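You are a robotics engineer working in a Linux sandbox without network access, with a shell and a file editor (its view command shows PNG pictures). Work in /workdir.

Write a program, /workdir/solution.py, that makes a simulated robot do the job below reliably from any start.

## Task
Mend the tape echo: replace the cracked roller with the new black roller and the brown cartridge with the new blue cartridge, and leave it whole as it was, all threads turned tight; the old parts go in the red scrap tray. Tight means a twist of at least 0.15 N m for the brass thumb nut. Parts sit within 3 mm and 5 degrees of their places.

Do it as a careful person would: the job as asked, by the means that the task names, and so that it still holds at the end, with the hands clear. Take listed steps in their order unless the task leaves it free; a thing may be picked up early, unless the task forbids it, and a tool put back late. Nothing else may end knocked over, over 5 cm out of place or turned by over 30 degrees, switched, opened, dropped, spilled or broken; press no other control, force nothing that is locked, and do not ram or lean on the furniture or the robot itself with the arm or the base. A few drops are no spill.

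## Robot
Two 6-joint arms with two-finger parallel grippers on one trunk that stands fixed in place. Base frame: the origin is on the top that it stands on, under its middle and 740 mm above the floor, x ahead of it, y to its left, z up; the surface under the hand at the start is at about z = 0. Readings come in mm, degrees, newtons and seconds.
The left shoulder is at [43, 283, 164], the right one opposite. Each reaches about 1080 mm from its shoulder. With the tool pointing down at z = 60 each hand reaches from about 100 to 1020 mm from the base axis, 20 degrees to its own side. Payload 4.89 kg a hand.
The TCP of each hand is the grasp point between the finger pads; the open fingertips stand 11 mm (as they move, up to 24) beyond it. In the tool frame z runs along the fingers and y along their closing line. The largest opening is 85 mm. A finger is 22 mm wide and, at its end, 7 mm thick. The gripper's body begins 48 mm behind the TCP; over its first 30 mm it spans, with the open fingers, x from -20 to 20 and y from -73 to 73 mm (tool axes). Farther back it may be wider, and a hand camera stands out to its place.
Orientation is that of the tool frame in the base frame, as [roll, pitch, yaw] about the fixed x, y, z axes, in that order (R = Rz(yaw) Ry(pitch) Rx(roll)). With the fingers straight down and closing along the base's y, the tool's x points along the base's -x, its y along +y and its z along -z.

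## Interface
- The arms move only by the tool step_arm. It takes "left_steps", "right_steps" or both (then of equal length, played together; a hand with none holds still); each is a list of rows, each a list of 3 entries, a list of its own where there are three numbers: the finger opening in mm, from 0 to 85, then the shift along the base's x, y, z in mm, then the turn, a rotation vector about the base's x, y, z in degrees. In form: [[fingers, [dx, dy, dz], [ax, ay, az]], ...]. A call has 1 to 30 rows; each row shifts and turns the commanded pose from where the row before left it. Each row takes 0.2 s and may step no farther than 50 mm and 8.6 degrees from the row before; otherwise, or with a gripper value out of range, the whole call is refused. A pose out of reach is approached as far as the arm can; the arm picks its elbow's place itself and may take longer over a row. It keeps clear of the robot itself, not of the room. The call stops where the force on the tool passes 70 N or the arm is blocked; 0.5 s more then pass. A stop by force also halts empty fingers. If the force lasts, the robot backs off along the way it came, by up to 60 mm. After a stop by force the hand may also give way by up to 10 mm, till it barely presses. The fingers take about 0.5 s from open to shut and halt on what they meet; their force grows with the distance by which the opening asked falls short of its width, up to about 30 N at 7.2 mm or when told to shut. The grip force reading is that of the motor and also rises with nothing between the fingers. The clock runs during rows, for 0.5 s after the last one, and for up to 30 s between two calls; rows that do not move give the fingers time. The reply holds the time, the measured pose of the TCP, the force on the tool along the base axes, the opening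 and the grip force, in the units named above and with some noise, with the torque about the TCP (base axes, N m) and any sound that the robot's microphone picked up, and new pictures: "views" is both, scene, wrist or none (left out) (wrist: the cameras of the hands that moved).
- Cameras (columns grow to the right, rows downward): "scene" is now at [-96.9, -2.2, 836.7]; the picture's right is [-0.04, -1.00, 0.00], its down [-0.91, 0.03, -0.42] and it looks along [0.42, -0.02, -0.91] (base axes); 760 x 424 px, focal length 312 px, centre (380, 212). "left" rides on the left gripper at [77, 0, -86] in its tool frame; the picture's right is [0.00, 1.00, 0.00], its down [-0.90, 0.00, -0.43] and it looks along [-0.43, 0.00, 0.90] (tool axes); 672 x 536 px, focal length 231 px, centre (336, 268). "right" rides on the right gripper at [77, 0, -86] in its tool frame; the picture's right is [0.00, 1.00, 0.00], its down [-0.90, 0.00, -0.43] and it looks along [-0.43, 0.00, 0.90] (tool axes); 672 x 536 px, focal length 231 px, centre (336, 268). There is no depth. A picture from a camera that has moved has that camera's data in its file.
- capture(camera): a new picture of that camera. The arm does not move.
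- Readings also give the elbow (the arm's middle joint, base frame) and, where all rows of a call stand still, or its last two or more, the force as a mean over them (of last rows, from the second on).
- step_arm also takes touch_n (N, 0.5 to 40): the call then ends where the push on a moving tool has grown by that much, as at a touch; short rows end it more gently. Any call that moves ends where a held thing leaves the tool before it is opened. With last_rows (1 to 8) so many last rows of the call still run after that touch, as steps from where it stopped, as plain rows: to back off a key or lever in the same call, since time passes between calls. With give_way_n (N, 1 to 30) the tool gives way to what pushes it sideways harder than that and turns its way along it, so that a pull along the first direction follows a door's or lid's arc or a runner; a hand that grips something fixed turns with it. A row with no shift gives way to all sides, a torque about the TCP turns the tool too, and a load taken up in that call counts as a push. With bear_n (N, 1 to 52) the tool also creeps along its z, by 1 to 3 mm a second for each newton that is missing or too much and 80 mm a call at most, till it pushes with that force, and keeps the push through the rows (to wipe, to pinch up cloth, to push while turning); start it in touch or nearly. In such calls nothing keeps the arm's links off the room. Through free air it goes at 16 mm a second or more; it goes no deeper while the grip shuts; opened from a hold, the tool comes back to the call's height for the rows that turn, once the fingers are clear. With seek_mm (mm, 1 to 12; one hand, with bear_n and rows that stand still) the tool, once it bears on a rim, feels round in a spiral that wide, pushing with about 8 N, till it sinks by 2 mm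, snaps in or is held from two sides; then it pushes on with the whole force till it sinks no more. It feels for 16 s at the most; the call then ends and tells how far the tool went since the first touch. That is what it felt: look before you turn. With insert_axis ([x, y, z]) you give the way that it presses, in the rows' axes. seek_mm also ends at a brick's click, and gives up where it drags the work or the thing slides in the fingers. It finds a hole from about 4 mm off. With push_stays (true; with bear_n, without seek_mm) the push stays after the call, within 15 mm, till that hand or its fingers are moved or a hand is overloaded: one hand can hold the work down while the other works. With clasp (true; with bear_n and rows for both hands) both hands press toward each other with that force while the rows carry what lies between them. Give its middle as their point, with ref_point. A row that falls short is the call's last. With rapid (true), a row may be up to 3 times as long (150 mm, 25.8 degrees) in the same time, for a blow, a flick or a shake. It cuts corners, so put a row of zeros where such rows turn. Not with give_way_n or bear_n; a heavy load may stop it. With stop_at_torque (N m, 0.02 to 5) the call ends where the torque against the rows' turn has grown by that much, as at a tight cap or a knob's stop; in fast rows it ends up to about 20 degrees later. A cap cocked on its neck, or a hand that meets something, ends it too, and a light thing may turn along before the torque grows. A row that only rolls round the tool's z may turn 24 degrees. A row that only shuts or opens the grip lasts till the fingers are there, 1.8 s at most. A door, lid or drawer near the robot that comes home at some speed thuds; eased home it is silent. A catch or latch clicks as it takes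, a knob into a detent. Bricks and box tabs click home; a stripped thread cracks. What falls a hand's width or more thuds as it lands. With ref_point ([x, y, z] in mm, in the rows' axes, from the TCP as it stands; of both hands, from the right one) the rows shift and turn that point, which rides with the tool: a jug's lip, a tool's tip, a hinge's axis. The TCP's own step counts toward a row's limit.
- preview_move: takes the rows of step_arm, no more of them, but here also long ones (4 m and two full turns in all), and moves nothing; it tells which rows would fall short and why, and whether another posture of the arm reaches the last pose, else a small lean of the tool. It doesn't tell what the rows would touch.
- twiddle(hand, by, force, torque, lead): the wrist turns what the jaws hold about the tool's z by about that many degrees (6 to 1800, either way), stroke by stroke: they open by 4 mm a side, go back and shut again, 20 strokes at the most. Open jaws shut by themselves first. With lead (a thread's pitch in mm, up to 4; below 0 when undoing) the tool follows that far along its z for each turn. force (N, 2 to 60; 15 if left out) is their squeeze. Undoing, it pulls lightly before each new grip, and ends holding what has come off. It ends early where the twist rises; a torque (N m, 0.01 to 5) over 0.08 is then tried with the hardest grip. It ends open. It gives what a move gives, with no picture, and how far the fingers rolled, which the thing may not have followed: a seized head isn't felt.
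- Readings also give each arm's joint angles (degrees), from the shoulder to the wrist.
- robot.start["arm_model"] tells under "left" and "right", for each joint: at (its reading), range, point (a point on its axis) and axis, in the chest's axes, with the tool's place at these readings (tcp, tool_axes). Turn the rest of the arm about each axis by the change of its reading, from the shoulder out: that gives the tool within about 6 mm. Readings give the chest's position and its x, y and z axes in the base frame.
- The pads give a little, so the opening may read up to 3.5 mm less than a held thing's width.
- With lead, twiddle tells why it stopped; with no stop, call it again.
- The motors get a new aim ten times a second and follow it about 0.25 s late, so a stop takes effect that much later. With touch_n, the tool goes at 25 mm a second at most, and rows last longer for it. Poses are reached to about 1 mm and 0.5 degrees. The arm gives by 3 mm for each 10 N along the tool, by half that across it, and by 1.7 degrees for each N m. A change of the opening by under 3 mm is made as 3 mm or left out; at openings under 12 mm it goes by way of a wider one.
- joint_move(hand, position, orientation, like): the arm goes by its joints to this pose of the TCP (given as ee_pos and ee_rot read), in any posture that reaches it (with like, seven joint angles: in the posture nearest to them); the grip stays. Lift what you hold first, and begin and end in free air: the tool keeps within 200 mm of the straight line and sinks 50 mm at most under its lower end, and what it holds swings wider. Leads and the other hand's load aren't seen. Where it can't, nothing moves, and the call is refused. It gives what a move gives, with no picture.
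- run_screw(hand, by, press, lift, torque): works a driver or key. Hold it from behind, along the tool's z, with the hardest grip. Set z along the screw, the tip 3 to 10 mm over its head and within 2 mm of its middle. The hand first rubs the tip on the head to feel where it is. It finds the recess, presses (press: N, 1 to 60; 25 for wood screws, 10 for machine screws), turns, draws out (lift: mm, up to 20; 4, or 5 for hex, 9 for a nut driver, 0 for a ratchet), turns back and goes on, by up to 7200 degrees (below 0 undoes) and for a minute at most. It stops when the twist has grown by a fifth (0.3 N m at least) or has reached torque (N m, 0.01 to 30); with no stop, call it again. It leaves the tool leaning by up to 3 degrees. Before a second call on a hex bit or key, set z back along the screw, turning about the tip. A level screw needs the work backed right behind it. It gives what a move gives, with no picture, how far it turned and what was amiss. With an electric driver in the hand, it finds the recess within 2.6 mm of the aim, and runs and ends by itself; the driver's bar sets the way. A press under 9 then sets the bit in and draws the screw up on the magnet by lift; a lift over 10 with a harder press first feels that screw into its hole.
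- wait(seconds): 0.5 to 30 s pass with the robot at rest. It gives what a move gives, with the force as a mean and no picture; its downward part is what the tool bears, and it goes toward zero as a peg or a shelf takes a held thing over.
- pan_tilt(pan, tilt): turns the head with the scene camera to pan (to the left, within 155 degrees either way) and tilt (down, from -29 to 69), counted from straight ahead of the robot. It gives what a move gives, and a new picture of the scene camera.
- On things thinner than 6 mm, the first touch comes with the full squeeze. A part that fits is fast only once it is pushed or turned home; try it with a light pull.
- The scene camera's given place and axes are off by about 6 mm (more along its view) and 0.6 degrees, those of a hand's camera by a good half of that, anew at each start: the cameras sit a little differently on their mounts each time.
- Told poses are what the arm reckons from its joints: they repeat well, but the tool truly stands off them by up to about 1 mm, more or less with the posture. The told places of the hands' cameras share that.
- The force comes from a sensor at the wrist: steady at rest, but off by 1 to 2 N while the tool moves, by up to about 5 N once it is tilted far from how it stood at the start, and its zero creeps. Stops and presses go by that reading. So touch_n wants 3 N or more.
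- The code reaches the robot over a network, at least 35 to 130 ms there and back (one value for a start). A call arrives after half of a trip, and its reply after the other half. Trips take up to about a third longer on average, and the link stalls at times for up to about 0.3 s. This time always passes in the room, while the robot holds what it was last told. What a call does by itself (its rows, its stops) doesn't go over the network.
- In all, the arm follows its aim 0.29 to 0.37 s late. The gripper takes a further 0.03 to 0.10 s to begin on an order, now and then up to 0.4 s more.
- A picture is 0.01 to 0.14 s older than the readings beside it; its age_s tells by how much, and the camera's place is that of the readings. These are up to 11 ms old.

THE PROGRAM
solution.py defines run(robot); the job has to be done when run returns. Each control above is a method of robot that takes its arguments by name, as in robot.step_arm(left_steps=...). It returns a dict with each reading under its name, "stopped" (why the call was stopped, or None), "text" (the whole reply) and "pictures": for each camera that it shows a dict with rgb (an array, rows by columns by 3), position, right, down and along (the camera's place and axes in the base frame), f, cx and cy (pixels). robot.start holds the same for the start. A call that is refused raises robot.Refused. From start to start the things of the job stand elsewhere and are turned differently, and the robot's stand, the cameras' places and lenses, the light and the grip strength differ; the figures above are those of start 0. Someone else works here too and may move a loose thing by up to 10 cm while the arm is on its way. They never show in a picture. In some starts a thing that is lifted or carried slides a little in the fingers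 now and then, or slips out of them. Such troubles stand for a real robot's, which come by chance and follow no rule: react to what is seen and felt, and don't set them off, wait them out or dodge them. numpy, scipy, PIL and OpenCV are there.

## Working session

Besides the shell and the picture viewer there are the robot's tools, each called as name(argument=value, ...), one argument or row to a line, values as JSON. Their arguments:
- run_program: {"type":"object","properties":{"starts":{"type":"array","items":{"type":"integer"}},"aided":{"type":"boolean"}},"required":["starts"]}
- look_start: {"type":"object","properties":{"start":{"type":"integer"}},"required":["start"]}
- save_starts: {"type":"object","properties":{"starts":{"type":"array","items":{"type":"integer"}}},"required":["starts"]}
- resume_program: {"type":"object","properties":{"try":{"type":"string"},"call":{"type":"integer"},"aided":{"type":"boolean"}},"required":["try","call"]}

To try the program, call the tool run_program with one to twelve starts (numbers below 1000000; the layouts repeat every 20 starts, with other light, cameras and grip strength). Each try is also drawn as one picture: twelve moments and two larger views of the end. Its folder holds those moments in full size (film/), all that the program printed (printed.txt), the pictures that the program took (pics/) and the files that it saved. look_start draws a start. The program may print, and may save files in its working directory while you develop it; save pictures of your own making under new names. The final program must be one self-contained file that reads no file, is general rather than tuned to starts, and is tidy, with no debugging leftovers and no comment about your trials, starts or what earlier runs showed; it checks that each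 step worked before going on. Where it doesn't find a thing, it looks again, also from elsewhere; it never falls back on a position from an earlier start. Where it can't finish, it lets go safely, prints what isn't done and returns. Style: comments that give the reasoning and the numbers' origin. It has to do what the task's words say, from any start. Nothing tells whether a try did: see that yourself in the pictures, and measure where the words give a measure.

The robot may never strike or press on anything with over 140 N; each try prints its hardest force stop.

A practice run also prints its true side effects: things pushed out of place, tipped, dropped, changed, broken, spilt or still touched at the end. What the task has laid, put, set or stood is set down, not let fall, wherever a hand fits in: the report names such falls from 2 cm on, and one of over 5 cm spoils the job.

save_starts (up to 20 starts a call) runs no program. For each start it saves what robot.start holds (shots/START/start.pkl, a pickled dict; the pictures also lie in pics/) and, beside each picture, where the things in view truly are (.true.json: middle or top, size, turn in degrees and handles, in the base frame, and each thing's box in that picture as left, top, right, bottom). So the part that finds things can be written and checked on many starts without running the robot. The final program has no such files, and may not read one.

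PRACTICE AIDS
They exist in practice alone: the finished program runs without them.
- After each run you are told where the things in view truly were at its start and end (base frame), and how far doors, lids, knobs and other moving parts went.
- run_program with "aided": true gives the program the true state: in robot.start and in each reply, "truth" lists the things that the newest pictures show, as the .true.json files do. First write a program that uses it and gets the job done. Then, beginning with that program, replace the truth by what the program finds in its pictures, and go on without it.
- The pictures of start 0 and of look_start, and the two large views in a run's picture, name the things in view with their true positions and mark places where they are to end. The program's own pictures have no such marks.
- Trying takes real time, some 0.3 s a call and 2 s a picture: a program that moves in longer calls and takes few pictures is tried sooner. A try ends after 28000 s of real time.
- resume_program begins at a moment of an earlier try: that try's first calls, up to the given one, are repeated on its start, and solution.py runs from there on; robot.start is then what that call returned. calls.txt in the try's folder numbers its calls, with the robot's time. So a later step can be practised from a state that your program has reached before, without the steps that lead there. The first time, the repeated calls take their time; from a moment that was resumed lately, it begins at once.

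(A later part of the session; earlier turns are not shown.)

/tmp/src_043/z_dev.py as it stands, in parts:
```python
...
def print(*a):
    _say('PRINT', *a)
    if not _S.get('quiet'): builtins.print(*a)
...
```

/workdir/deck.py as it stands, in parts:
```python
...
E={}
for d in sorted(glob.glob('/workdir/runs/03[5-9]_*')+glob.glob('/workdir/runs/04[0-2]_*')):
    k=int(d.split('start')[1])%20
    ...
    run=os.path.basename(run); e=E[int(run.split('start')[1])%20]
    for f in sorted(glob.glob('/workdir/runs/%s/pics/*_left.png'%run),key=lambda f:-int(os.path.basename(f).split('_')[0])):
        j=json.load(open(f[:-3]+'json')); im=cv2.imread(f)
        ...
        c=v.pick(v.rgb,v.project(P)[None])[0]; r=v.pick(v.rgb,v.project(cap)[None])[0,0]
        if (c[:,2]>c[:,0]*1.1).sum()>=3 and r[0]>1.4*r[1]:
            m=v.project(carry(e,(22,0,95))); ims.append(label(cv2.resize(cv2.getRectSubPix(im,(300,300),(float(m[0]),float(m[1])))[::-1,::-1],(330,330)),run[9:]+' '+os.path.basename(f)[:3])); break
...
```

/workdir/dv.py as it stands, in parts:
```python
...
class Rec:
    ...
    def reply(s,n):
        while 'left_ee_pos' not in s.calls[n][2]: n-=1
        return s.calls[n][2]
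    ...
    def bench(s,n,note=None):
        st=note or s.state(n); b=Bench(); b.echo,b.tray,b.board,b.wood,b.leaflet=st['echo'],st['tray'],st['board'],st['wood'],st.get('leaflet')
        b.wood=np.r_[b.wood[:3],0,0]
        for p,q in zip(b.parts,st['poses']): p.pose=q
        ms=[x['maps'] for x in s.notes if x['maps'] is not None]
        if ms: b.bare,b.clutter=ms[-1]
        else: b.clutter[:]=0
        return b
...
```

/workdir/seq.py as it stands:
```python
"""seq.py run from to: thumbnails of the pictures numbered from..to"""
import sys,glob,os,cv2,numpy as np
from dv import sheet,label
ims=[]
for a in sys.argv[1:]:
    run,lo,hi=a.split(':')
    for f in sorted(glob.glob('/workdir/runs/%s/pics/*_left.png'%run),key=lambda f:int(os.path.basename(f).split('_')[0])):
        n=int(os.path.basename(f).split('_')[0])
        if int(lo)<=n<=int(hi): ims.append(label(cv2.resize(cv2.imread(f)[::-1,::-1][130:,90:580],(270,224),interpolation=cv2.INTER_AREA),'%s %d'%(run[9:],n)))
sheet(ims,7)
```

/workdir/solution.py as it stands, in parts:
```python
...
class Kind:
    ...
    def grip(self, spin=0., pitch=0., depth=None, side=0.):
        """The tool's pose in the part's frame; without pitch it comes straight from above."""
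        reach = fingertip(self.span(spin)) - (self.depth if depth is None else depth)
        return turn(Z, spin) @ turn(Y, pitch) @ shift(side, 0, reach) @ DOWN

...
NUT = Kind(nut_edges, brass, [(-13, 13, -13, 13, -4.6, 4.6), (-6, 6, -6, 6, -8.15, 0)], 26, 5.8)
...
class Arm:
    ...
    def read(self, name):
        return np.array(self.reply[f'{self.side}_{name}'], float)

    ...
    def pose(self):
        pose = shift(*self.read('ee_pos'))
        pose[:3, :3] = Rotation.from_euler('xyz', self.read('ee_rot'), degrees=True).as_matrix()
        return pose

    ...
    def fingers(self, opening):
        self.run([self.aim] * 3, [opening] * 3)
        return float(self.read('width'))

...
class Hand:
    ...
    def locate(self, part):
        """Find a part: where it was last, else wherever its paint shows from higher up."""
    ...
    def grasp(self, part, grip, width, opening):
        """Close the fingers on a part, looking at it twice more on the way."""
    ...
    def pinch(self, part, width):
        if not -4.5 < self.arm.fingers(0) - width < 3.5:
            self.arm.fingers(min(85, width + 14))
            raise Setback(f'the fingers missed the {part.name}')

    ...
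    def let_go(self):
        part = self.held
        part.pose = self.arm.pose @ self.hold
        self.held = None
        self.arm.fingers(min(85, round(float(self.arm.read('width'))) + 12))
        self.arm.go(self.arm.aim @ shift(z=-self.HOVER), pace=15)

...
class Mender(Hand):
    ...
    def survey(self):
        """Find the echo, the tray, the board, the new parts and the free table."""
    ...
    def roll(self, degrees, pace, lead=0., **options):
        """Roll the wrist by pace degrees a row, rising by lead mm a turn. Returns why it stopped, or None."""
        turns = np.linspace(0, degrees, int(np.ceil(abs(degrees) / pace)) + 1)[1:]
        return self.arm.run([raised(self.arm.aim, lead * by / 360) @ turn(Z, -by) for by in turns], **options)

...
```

View /workdir/v/a.png

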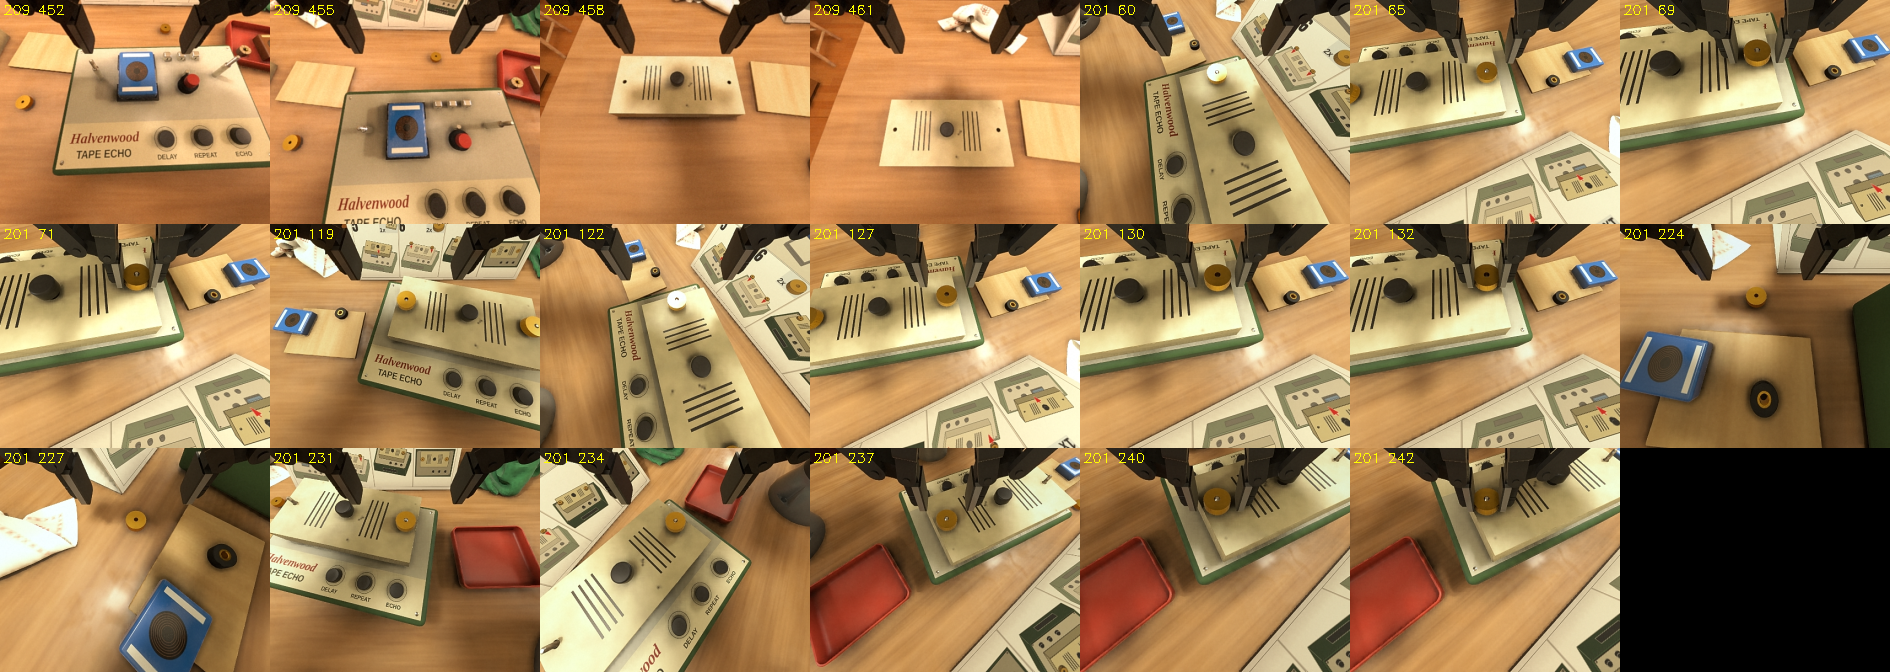

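run_program(
  starts=[310,311,312,313,314,315,316,317,318,319],
)

```text
start 310: the program ran to its end; ended at 973 s after 601 calls; force stops 0; side effects: none; picture: runs/044_start310/film.png
truly, at the start (base frame, mm): green tape echo middle [178.0, -78.0, 65.0], turned -82.0 degrees; new black roller middle [272.0, 168.0, 15.0], turned 73.0 degrees; blue cartridge middle [312.0, 245.0, 18.0], turned 133.0 degrees; cream head cover middle [206.0, -74.0, 107.0], turned -82.0 degrees; brass thumb nut middle [194.0, 10.0, 122.0], turned -82.0 degrees; brass thumb nut middle [217.0, -158.0, 122.0], turned -82.0 degrees; scrap tray top [326.0, -326.0, 4.0], turned -102.0 degrees; tape echo leaflet middle [530.0, -70.0, 133.0], turned -90.0 degrees; green t-shirt middle [516.0, -447.0, 34.0], its own corners (two of the hem, then the upper outer ends) [[447.0, -447.0, 2.0], [504.0, -447.0, 1.0], [544.0, -541.0, 1.0], [457.0, -365.0, 5.0]], the middle of its top edge [607.0, -453.0, 2.0], 21% lying open
truly, at the end (base frame, mm): green tape echo middle [178.0, -78.0, 65.0], turned -82.0 degrees; cream head cover middle [205.0, -74.0, 107.0], turned -82.0 degrees; brass thumb nut middle [194.0, 10.0, 122.0], turned 16.0 degrees; brass thumb nut middle [217.0, -158.0, 122.0], turned 25.0 degrees; cracked roller middle [311.0, -284.0, 11.0], turned -74.0 degrees; brown cartridge middle [328.0, -348.0, 14.0], turned -90.0 degrees; scrap tray top [326.0, -326.0, 4.0], turned -102.0 degrees
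The tape echo is mended, and the old parts are in the tray.

start 311: the program ran to its end; ended at 972 s after 619 calls; force stops 0; side effects: none; picture: runs/044_start311/film.png
truly, at the start (base frame, mm): green tape echo middle [178.0, 37.0, 65.0], turned -78.0 degrees; new black roller middle [355.0, 310.0, 15.0], turned -171.0 degrees; blue cartridge middle [260.0, 340.0, 18.0], turned 73.0 degrees; cream head cover middle [205.0, 43.0, 107.0], turned -78.0 degrees; brass thumb nut middle [188.0, 126.0, 122.0], turned -78.0 degrees; brass thumb nut middle [223.0, -40.0, 122.0], turned -78.0 degrees; scrap tray top [294.0, -219.0, 4.0], turned -96.0 degrees; tape echo leaflet middle [530.0, 0.0, 133.0], turned -88.0 degrees; napkin middle [532.0, 412.0, 18.0], its own corners [[556.0, 521.0, 1.0], [512.0, 439.0, 2.0], [496.0, 280.0, 1.0], [584.0, 389.0, 1.0]], 26% lying open; spares board middle [309.0, 290.0, 4.0], turned -86.0 degrees; green t-shirt middle [516.0, -347.0, 34.0], its own corners (two of the hem, then the upper outer ends) [[447.0, -347.0, 2.0], [504.0, -347.0, 1.0], [544.0, -441.0, 1.0], [457.0, -265.0, 5.0]], the middle of its top edge [607.0, -353.0, 2.0], 21% lying open; red scrap tray middle [294.0, -219.0, 13.0], turned -96.0 degrees
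truly, at the end (base frame, mm): green tape echo middle [178.0, 37.0, 65.0], turned -78.0 degrees; cream head cover middle [206.0, 43.0, 107.0], turned -78.0 degrees; brass thumb nut middle [187.0, 126.0, 122.0], turned 18.0 degrees; brass thumb nut middle [223.0, -40.0, 122.0], turned 70.0 degrees; cracked roller middle [272.0, -180.0, 11.0], turned -89.0 degrees; brown cartridge middle [288.0, -244.0, 14.0], turned -90.0 degrees; scrap tray top [294.0, -219.0, 4.0], turned -96.0 degrees; tape echo leaflet middle [530.0, 0.0, 133.0], turned -88.0 degrees
The tape echo is mended, and the old parts are in the tray.

start 312: the program ran to its end; ended at 1156 s after 685 calls; force stops 0; side effects: none; picture: runs/044_start312/film.png
truly, at the start (base frame, mm): green tape echo middle [189.0, 35.0, 65.0], turned -77.0 degrees; new black roller middle [216.0, 283.0, 15.0], turned 73.0 degrees; blue cartridge middle [243.0, 352.0, 16.0], turned 75.0 degrees; cream head cover middle [216.0, 42.0, 107.0], turned -77.0 degrees; brass thumb nut middle [197.0, 125.0, 122.0], turned -77.0 degrees; brass thumb nut middle [235.0, -41.0, 122.0], turned -77.0 degrees; scrap tray top [226.0, -229.0, 4.0], turned -108.0 degrees; tape echo leaflet middle [430.0, 30.0, 133.0], turned -90.0 degrees; napkin middle [432.0, 412.0, 18.0], its own corners [[456.0, 521.0, 1.0], [412.0, 439.0, 2.0], [396.0, 280.0, 1.0], [484.0, 389.0, 1.0]], 26% lying open
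truly, at the end (base frame, mm): green tape echo middle [189.0, 36.0, 65.0], turned -77.0 degrees; cream head cover middle [216.0, 42.0, 107.0], turned -77.0 degrees; brass thumb nut middle [197.0, 125.0, 122.0], turned -37.0 degrees; brass thumb nut middle [235.0, -41.0, 122.0], turned 23.0 degrees; cracked roller middle [223.0, -188.0, 11.0], turned -72.0 degrees; brown cartridge middle [208.0, -244.0, 14.0], turned -105.0 degrees; scrap tray top [226.0, -229.0, 4.0], turned -108.0 degrees; tape echo leaflet middle [430.0, 30.0, 133.0], turned -90.0 degrees
Trying again: stopped in row 4 (left hand): the held thing left the tool; the commanded pose is now the measured one.
The tape echo is mended, and the old parts are in the tray.

start 313: the program ran to its end; ended at 998 s after 649 calls; force stops 0; side effects: none; picture: runs/044_start313/film.png
truly, at the start (base frame, mm): green tape echo middle [199.0, -3.0, 65.0], turned -87.0 degrees; new black roller middle [254.0, 168.0, 15.0], turned -36.0 degrees; blue cartridge middle [356.0, 171.0, 17.0], turned 103.0 degrees; cream head cover middle [227.0, -1.0, 107.0], turned -87.0 degrees; brass thumb nut middle [223.0, 84.0, 122.0], turned -87.0 degrees; brass thumb nut middle [231.0, -86.0, 122.0], turned -87.0 degrees; scrap tray top [343.0, -252.0, 4.0], turned -87.0 degrees; tape echo leaflet middle [536.0, -46.0, 133.0], turned -91.0 degrees; green t-shirt middle [516.0, -397.0, 34.0], its own corners (two of the hem, then the upper outer ends) [[447.0, -397.0, 2.0], [504.0, -397.0, 1.0], [544.0, -491.0, 1.0], [457.0, -315.0, 5.0]], the middle of its top edge [607.0, -403.0, 2.0], 21% lying open; spares board middle [300.0, 230.0, 4.0], turned -90.0 degrees; napkin middle [532.0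, 362.0, 18.0], its own corners [[556.0, 471.0, 1.0], [512.0, 389.0, 2.0], [496.0, 230.0, 1.0], [584.0, 339.0, 1.0]], 26% lying open; red scrap tray middle [343.0, -252.0, 13.0], turned -87.0 degrees
truly, at the end (base frame, mm): green tape echo middle [199.0, -2.0, 65.0], turned -87.0 degrees; cream head cover middle [227.0, -1.0, 107.0], turned -87.0 degrees; brass thumb nut middle [223.0, 84.0, 122.0], turned -44.0 degrees; brass thumb nut middle [231.0, -86.0, 122.0], turned 29.0 degrees; cracked roller middle [335.0, -212.0, 11.0], turned -75.0 degrees; brown cartridge middle [351.0, -268.0, 14.0], turned -90.0 degrees; scrap tray top [343.0, -252.0, 4.0], turned -87.0 degrees
The tape echo is mended, and the old parts are in the tray.

start 314: the program ran to its end; ended at 1027 s after 639 calls; force stops 0; side effects: none; picture: runs/044_start314/film.png
truly, at the start (base frame, mm): green tape echo middle [249.0, -13.0, 65.0], turned -95.0 degrees; new black roller middle [250.0, 185.0, 15.0], turned -90.0 degrees; blue cartridge middle [202.0, 284.0, 18.0], turned 34.0 degrees; cream head cover middle [277.0, -15.0, 107.0], turned -95.0 degrees; brass thumb nut middle [285.0, 70.0, 122.0], turned -95.0 degrees; brass thumb nut middle [269.0, -100.0, 122.0], turned -95.0 degrees; scrap tray top [254.0, -271.0, 4.0], turned -92.0 degrees; tape echo leaflet middle [480.0, -20.0, 133.0], turned -90.0 degrees; green t-shirt middle [466.0, -397.0, 34.0], its own corners (two of the hem, then the upper outer ends) [[397.0, -397.0, 2.0], [454.0, -397.0, 1.0], [495.0, -491.0, 1.0], [407.0, -315.0, 5.0]], the middle of its top edge [557.0, -402.0, 2.0], 21% lying open; napkin middle [482.0, 362.0, 18.0], its own corners [[506.0, 471.0, 1.0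], [462.0, 389.0, 2.0], [446.0, 230.0, 1.0], [534.0, 339.0, 1.0]], 26% lying open; spares board middle [250.0, 230.0, 4.0], turned -90.0 degrees
truly, at the end (base frame, mm): green tape echo middle [249.0, -12.0, 65.0], turned -95.0 degrees; cream head cover middle [277.0, -15.0, 107.0], turned -95.0 degrees; brass thumb nut middle [285.0, 70.0, 122.0], turned -35.0 degrees; brass thumb nut middle [269.0, -100.0, 122.0], turned 39.0 degrees; cracked roller middle [264.0, -236.0, 11.0], turned -89.0 degrees; brown cartridge middle [248.0, -291.0, 14.0], turned -105.0 degrees; scrap tray top [254.0, -271.0, 4.0], turned -92.0 degrees; tape echo leaflet middle [480.0, -20.0, 133.0], turned -90.0 degrees
Trying again: stopped in row 4 (left hand): the held thing left the tool; the commanded pose is now the measured one.
The tape echo is mended, and the old parts are in the tray.

start 315: the program ran to its end; ended at 947 s after 607 calls; force stops 0; side effects: none; picture: runs/044_start315/film.png
truly, at the start (base frame, mm): green tape echo middle [235.0, -26.0, 65.0], turned -101.0 degrees; new black roller middle [368.0, 160.0, 15.0], turned -45.0 degrees; blue cartridge middle [343.0, 253.0, 18.0], turned -54.0 degrees; cream head cover middle [262.0, -31.0, 107.0], turned -101.0 degrees; brass thumb nut middle [278.0, 53.0, 122.0], turned -101.0 degrees; brass thumb nut middle [247.0, -115.0, 122.0], turned -101.0 degrees; scrap tray top [347.0, -279.0, 4.0], turned -103.0 degrees; green t-shirt middle [566.0, -397.0, 34.0], its own corners (two of the hem, then the upper outer ends) [[497.0, -397.0, 2.0], [554.0, -397.0, 1.0], [595.0, -491.0, 1.0], [507.0, -315.0, 5.0]], the middle of its top edge [657.0, -402.0, 2.0], 21% lying open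; tape echo leaflet middle [580.0, -20.0, 133.0], turned -90.0 degrees; red scrap tray middle [347.0, -279.0, 13.0], turned -103.0 degrees; napkin middle [582.0, 362.0, 18.0], its own corners [[606.0, 471.0, 1.0], [562.0, 389.0, 2.0], [546.0, 230.0, 1.0], [634.0, 339.0, 1.0]], 26% lying open; spares board middle [377.0, 226.0, 4.0], turned -90.0 degrees
truly, at the end (base frame, mm): green tape echo middle [235.0, -26.0, 65.0], turned -101.0 degrees; cream head cover middle [263.0, -30.0, 107.0], turned -101.0 degrees; brass thumb nut middle [278.0, 53.0, 122.0], turned -119.0 degrees; brass thumb nut middle [247.0, -114.0, 122.0], turned -36.0 degrees; cracked roller middle [336.0, -236.0, 11.0], turned -89.0 degrees; brown cartridge middle [335.0, -300.0, 14.0], turned -90.0 degrees; scrap tray top [347.0, -279.0, 4.0], turned -103.0 degrees
The tape echo is mended, and the old parts are in the tray.

start 316: the program ran to its end; ended at 1057 s after 657 calls; force stops 0; side effects: none; picture: runs/044_start316/film.png
truly, at the start (base frame, mm): green tape echo middle [183.0, 46.0, 65.0], turned -88.0 degrees; new black roller middle [194.0, 260.0, 15.0], turned -3.0 degrees; blue cartridge middle [215.0, 355.0, 18.0], turned -16.0 degrees; cream head cover middle [211.0, 47.0, 107.0], turned -88.0 degrees; brass thumb nut middle [208.0, 132.0, 122.0], turned -88.0 degrees; brass thumb nut middle [215.0, -38.0, 122.0], turned -88.0 degrees; scrap tray top [222.0, -210.0, 4.0], turned -101.0 degrees; tape echo leaflet middle [435.0, 0.0, 133.0], turned -89.0 degrees; napkin middle [432.0, 412.0, 18.0], its own corners [[456.0, 521.0, 1.0], [412.0, 439.0, 2.0], [396.0, 280.0, 1.0], [484.0, 389.0, 1.0]], 26% lying open
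truly, at the end (base frame, mm): green tape echo middle [183.0, 46.0, 65.0], turned -87.0 degrees; cream head cover middle [211.0, 47.0, 107.0], turned -88.0 degrees; brass thumb nut middle [207.0, 132.0, 122.0], turned -37.0 degrees; brass thumb nut middle [215.0, -38.0, 122.0], turned 2.0 degrees; cracked roller middle [193.0, -165.0, 11.0], turned -75.0 degrees; brown cartridge middle [224.0, -221.0, 14.0], turned -90.0 degrees; scrap tray top [222.0, -210.0, 4.0], turned -101.0 degrees; tape echo leaflet middle [435.0, 0.0, 133.0], turned -89.0 degrees
The tape echo is mended, and the old parts are in the tray.

start 317: the program ran to its end; ended at 1051 s after 660 calls; force stops 0; side effects: none; picture: runs/044_start317/film.png
truly, at the start (base frame, mm): green tape echo middle [233.0, 85.0, 65.0], turned -84.0 degrees; new black roller middle [301.0, 282.0, 13.0], turned -121.0 degrees; blue cartridge middle [262.0, 357.0, 18.0], turned -102.0 degrees; cream head cover middle [261.0, 88.0, 107.0], turned -84.0 degrees; brass thumb nut middle [252.0, 173.0, 122.0], turned -84.0 degrees; brass thumb nut middle [269.0, 4.0, 122.0], turned -84.0 degrees; scrap tray top [264.0, -176.0, 4.0], turned -118.0 degrees; napkin middle [482.0, 462.0, 18.0], its own corners [[506.0, 571.0, 1.0], [462.0, 489.0, 2.0], [446.0, 330.0, 1.0], [534.0, 439.0, 1.0]], 26% lying open; tape echo leaflet middle [482.0, 68.0, 133.0], turned -90.0 degrees; spares board middle [244.0, 328.0, 4.0], turned -87.0 degrees; red scrap tray middle [264.0, -176.0, 13.0], turned -118.0 degrees
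truly, at the end (base frame, mm): green tape echo middle [233.0, 85.0, 65.0], turned -84.0 degrees; cream head cover middle [261.0, 87.0, 107.0], turned -84.0 degrees; brass thumb nut middle [252.0, 173.0, 122.0], turned -32.0 degrees; brass thumb nut middle [269.0, 4.0, 122.0], turned -37.0 degrees; cracked roller middle [264.0, -131.0, 11.0], turned -75.0 degrees; brown cartridge middle [248.0, -196.0, 14.0], turned -90.0 degrees; scrap tray top [264.0, -176.0, 4.0], turned -118.0 degrees; tape echo leaflet middle [482.0, 68.0, 133.0], turned -90.0 degrees
The tape echo is mended, and the old parts are in the tray.

start 318: the program ran to its end; ended at 998 s after 623 calls; force stops 0; side effects: none; picture: runs/044_start318/film.png
truly, at the start (base frame, mm): green tape echo middle [195.0, -53.0, 65.0], turned -91.0 degrees; new black roller middle [300.0, 125.0, 15.0], turned 27.0 degrees; blue cartridge middle [312.0, 230.0, 18.0], turned -74.0 degrees; cream head cover middle [223.0, -53.0, 107.0], turned -91.0 degrees; brass thumb nut middle [224.0, 32.0, 122.0], turned -91.0 degrees; brass thumb nut middle [221.0, -138.0, 122.0], turned -91.0 degrees; scrap tray top [324.0, -300.0, 4.0], turned -101.0 degrees; tape echo leaflet middle [532.0, -111.0, 133.0], turned -91.0 degrees; green t-shirt middle [516.0, -447.0, 34.0], its own corners (two of the hem, then the upper outer ends) [[447.0, -447.0, 2.0], [504.0, -447.0, 1.0], [544.0, -541.0, 1.0], [457.0, -365.0, 5.0]], the middle of its top edge [607.0, -453.0, 2.0], 21% lying open; napkin middle [532.0, 312.0, 18.0], its own corners [[556.0, 421.0, 1.0], [512.0, 339.0, 2.0], [496.0, 180.0, 1.0], [584.0, 289.0, 1.0]], 26% lying open; spares board middle [318.0, 179.0, 4.0], turned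 -94.0 degrees; red scrap tray middle [324.0, -300.0, 13.0], turned -101.0 degrees
truly, at the end (base frame, mm): green tape echo middle [195.0, -53.0, 65.0], turned -91.0 degrees; cream head cover middle [223.0, -53.0, 107.0], turned -91.0 degrees; brass thumb nut middle [224.0, 32.0, 122.0], turned -44.0 degrees; brass thumb nut middle [221.0, -138.0, 122.0], turned 30.0 degrees; cracked roller middle [312.0, -260.0, 11.0], turned -75.0 degrees; brown cartridge middle [320.0, -325.0, 14.0], turned -90.0 degrees; scrap tray top [324.0, -300.0, 4.0], turned -101.0 degrees
The tape echo is mended, and the old parts are in the tray.

start 319: the program ran to its end; ended at 942 s after 592 calls; force stops 0; side effects: none; picture: runs/044_start319/film.png
truly, at the start (base frame, mm): green tape echo middle [242.0, -67.0, 65.0], turned -91.0 degrees; new black roller middle [418.0, 112.0, 15.0], turned -5.0 degrees; blue cartridge middle [388.0, 223.0, 18.0], turned 86.0 degrees; cream head cover middle [270.0, -67.0, 107.0], turned -91.0 degrees; brass thumb nut middle [272.0, 18.0, 122.0], turned -91.0 degrees; brass thumb nut middle [269.0, -152.0, 122.0], turned -91.0 degrees; scrap tray top [392.0, -314.0, 4.0], turned -81.0 degrees; tape echo leaflet middle [630.0, -70.0, 133.0], turned -90.0 degrees; red scrap tray middle [392.0, -314.0, 13.0], turned -81.0 degrees; spares board middle [413.0, 178.0, 4.0], turned -77.0 degrees; green t-shirt middle [616.0, -447.0, 34.0], its own corners (two of the hem, then the upper outer ends) [[547.0, -447.0, 2.0], [604.0, -447.0, 1.0], [645.0, -541.0, 1.0], [557.0, -365.0, 5.0]], the middle of its top edge [707.0, -452.0, 2.0], 21% lying open; napkin middle [632.0, 312.0, 18.0], its own corners [[656.0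, 421.0, 1.0], [612.0, 339.0, 2.0], [596.0, 180.0, 1.0], [684.0, 289.0, 1.0]], 26% lying open
truly, at the end (base frame, mm): green tape echo middle [242.0, -66.0, 65.0], turned -91.0 degrees; cream head cover middle [270.0, -66.0, 107.0], turned -91.0 degrees; brass thumb nut middle [271.0, 18.0, 122.0], turned -43.0 degrees; brass thumb nut middle [269.0, -152.0, 122.0], turned -47.0 degrees; cracked roller middle [383.0, -275.0, 11.0], turned -89.0 degrees; brown cartridge middle [399.0, -332.0, 14.0], turned -105.0 degrees; scrap tray top [392.0, -314.0, 4.0], turned -81.0 degrees
The tape echo is mended, and the old parts are in the tray.
```

```bash
cd /workdir; sed -i 's/if (c\[:,2\]>c\[:,0\]\*1.1).sum()>=3 and r\[0\]>1.4\*r\[1\]:/if (c[:,2]>c[:,0]*1.0).sum()>=2 and r[0]>1.2*r[1]:/; s/runs\/03\[5-9\]_/runs\/03[0-9]_/' deck.py; python3 deck.py runs/044_*; for r in runs/043_* runs/044_*; do echo -n "$(grep -c twiddle $r/calls.txt) "; done; echo; for s in 312 314; do ls runs/044_start$s/pics/*_left.png | sed 's/.*\///; s/_left.png//' | sort -n | tr '\n' ' '; echo; done
```

```text
4 4 4 4 4 4 4 4 4 5 4 5 4 4 4 4 4 4 4 4 
000 009 012 016 020 023 027 030 033 037 041 045 048 052 056 060 063 067 071 074 078 081 083 135 139 142 145 149 152 154 201 204 207 210 216 219 221 235 238 241 245 250 253 255 269 272 275 278 282 285 290 293 295 301 311 314 318 321 324 330 333 335 347 351 356 359 361 366 374 377 380 383 388 391 393 398 412 415 418 421 424 428 431 436 439 441 447 456 459 463 466 469 474 477 479 492 495 500 503 505 510 517 520 523 526 532 535 537 542 549 552 555 558 564 567 569 576 579 584 587 589 593 600 603 607 610 612 641 644 647 650 655 658 660 665 672 675 678 681 683 712 715 718 721 724 727 731 734 
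000 009 012 016 020 024 027 030 034 037 041 045 049 052 056 060 065 069 071 124 128 131 134 138 141 143 193 196 199 202 208 211 213 226 229 232 235 241 244 246 260 263 266 269 275 278 280 286 296 299 302 305 308 313 317 319 323 330 333 337 340 345 348 350 355 367 370 373 376 379 383 386 391 394 396 402 411 415 418 421 424 429 433 435 447 450 455 458 460 466 473 476 479 482 487 490 492 497 504 507 510 513 518 521 523 530 534 539 542 544 548 555 558 561 564 566 596 599 602 605 610 613 615 619 626 629 632 636 638 667 670 673 676 679 682 685 688 
```

View /workdir/v/a.png

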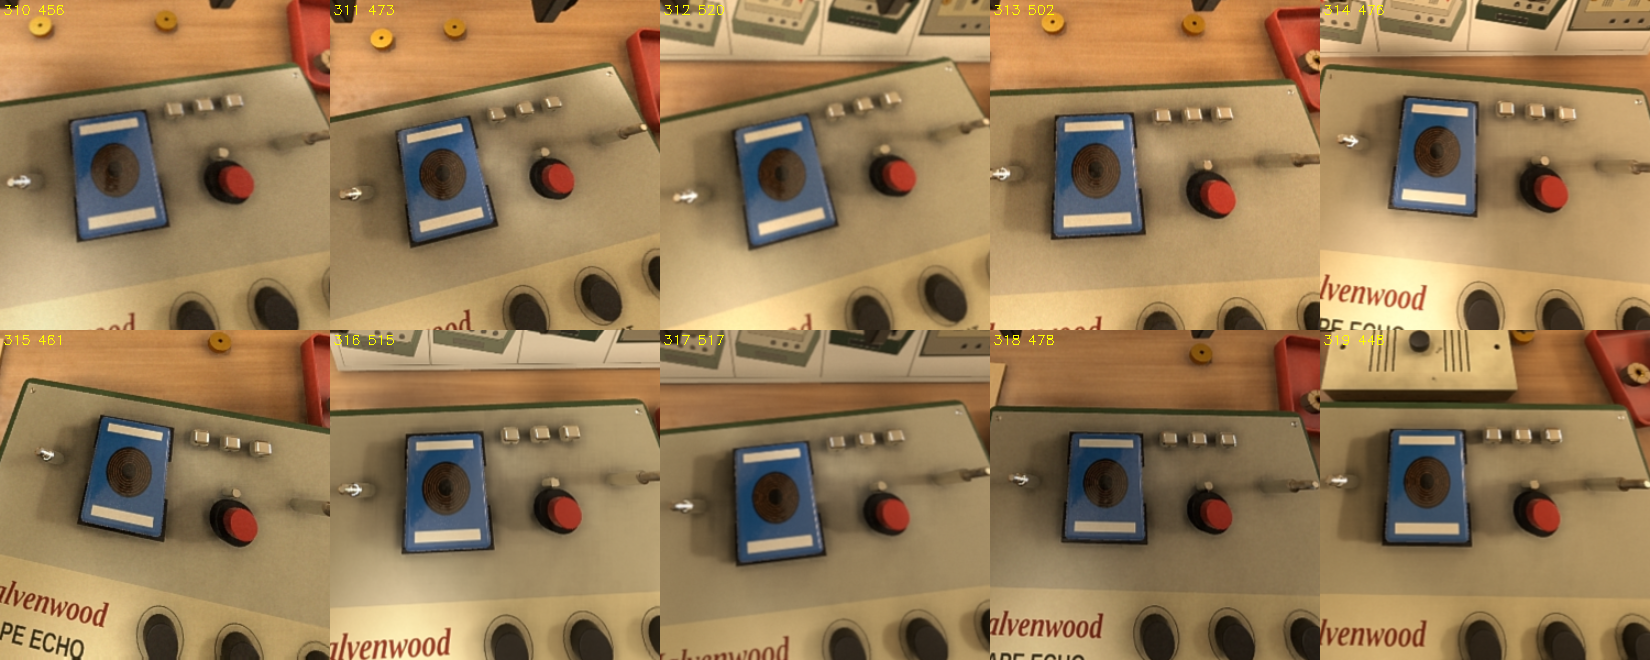

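```bash
cd /workdir; python3 seq.py 044_start312:535:590 044_start314:518:556
```

```text
(no output)
```

View /workdir/v/a.png

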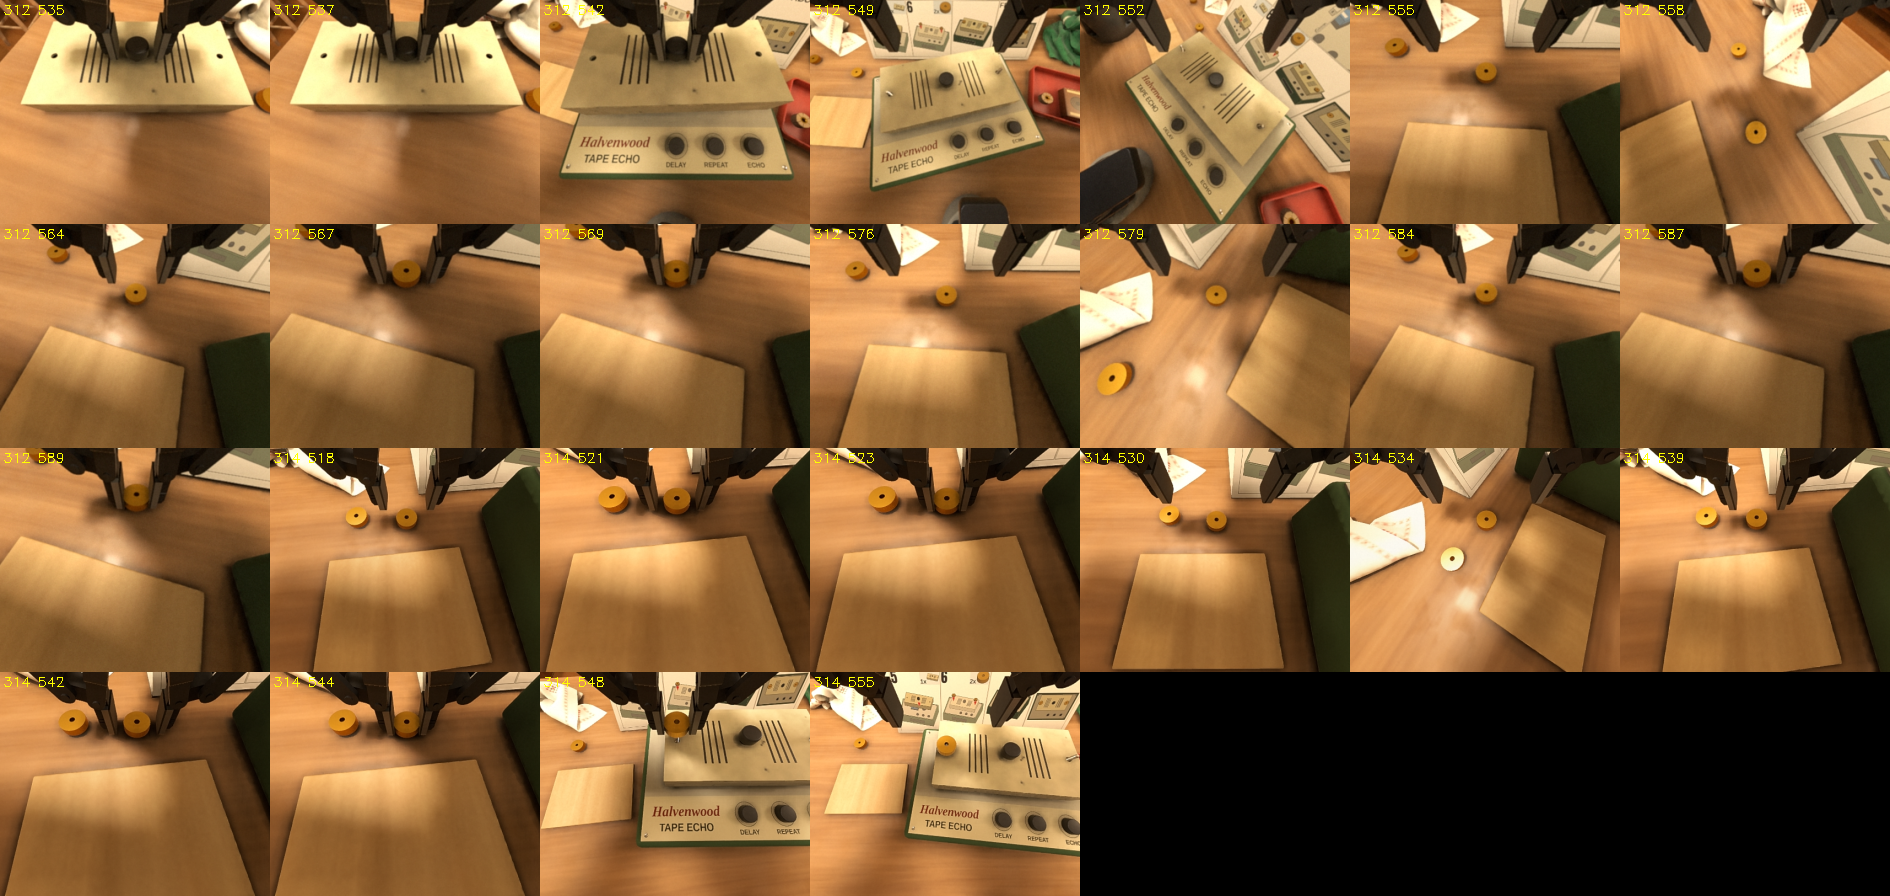

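```bash
cd /workdir; cp solution.py /tmp/final_043.py; cat /tmp/final_043.py > solution.py; cat >> solution.py <<'E'


def run(robot):
    m = Mender(robot); m.survey()
    def yaw(nut):
        m.arm.reply = robot.capture(camera='left') | {k: v for k, v in m.arm.reply.items() if k != 'truth'}
        ts = [t for t in m.arm.reply.get('truth') or [] if 'nut' in t['name'] and norm(t['centre'] - nut.pose[:3, 3]) < 15]
        return ts and ts[0]['yaw']
    for nut in m.bench.nuts:
        m.locate(nut); y0 = yaw(nut)
        m.grasp(nut, NUT.grip(), NUT.width, 38)
        zero = m.arm.read('wrist_torque')[2]; out = []
        for way in (-1, 1):
            s = m.roll(way * 14, 0.5, stop_at_torque=0.17)
            out.append(('tighten' if way < 0 else 'undo', bool(s), round(float(m.arm.read('wrist_torque')[2] - zero), 2)))
            m.arm.fingers(38); out.append(('nut yaw', yaw(nut))); m.pinch(nut, NUT.width)
        m.let_go(); print(nut.name, 'yaw at first', y0, out)
E
python3 -m py_compile solution.py; tail -1 runs/044_start311/calls.txt; tail -1 runs/044_start315/calls.txt
```

```text
619 972.0 s step_arm
607 947.4 s step_arm
```

resume_program(
  try="044_start311",
  call=619,
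  aided=true,
)

```text
start 311: the program ran to its end; ended at 1132 s after 101 calls; force stops 0; side effects: none; picture: runs/045_start311/film.png
truly, at the start (base frame, mm): green tape echo middle [178.0, 37.0, 65.0], turned -78.0 degrees; new black roller middle [355.0, 310.0, 15.0], turned -171.0 degrees; blue cartridge middle [260.0, 340.0, 18.0], turned 73.0 degrees; cream head cover middle [205.0, 43.0, 107.0], turned -78.0 degrees; brass thumb nut middle [188.0, 126.0, 122.0], turned -78.0 degrees; brass thumb nut middle [223.0, -40.0, 122.0], turned -78.0 degrees; scrap tray top [294.0, -219.0, 4.0], turned -96.0 degrees; tape echo leaflet middle [530.0, 0.0, 133.0], turned -88.0 degrees; napkin middle [532.0, 412.0, 18.0], its own corners [[556.0, 521.0, 1.0], [512.0, 439.0, 2.0], [496.0, 280.0, 1.0], [584.0, 389.0, 1.0]], 26% lying open; spares board middle [309.0, 290.0, 4.0], turned -86.0 degrees; green t-shirt middle [516.0, -347.0, 34.0], its own corners (two of the hem, then the upper outer ends) [[447.0, -347.0, 2.0], [504.0, -347.0, 1.0], [544.0, -441.0, 1.0], [457.0, -265.0, 5.0]], the middle of its top edge [607.0, -353.0, 2.0], 21% lying open; red scrap tray middle [294.0, -219.0, 13.0], turned -96.0 degrees
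truly, at the end (base frame, mm): green tape echo middle [178.0, 37.0, 65.0], turned -78.0 degrees; cream head cover middle [206.0, 43.0, 107.0], turned -78.0 degrees; brass thumb nut middle [187.0, 126.0, 122.0], turned 18.0 degrees; brass thumb nut middle [223.0, -40.0, 122.0], turned 70.0 degrees; cracked roller middle [272.0, -180.0, 11.0], turned -89.0 degrees; brown cartridge middle [288.0, -244.0, 14.0], turned -90.0 degrees; scrap tray top [294.0, -219.0, 4.0], turned -96.0 degrees; red scrap tray middle [294.0, -219.0, 13.0], turned -96.0 degrees; tape echo leaflet middle [530.0, 0.0, 133.0], turned -88.0 degrees; spares board middle [309.0, 290.0, 4.0], turned -86.0 degrees
left thumb nut yaw at first 18.0 [('tighten', False, -0.02), ('nut yaw', 18.0), ('undo', True, 0.07), ('nut yaw', 18.0)]
right thumb nut yaw at first 70.0 [('tighten', True, 0.09), ('nut yaw', 70.0), ('undo', True, 0.21), ('nut yaw', 70.0)]
```

```bash
cd /workdir; cp /tmp/final_043.py solution.py; md5sum solution.py; cmp solution.py runs/044_start311/solution.py && echo same as tried
```

```text
fbec743c912c5d3a2f2204dc7efa937b  solution.py
same as tried
```

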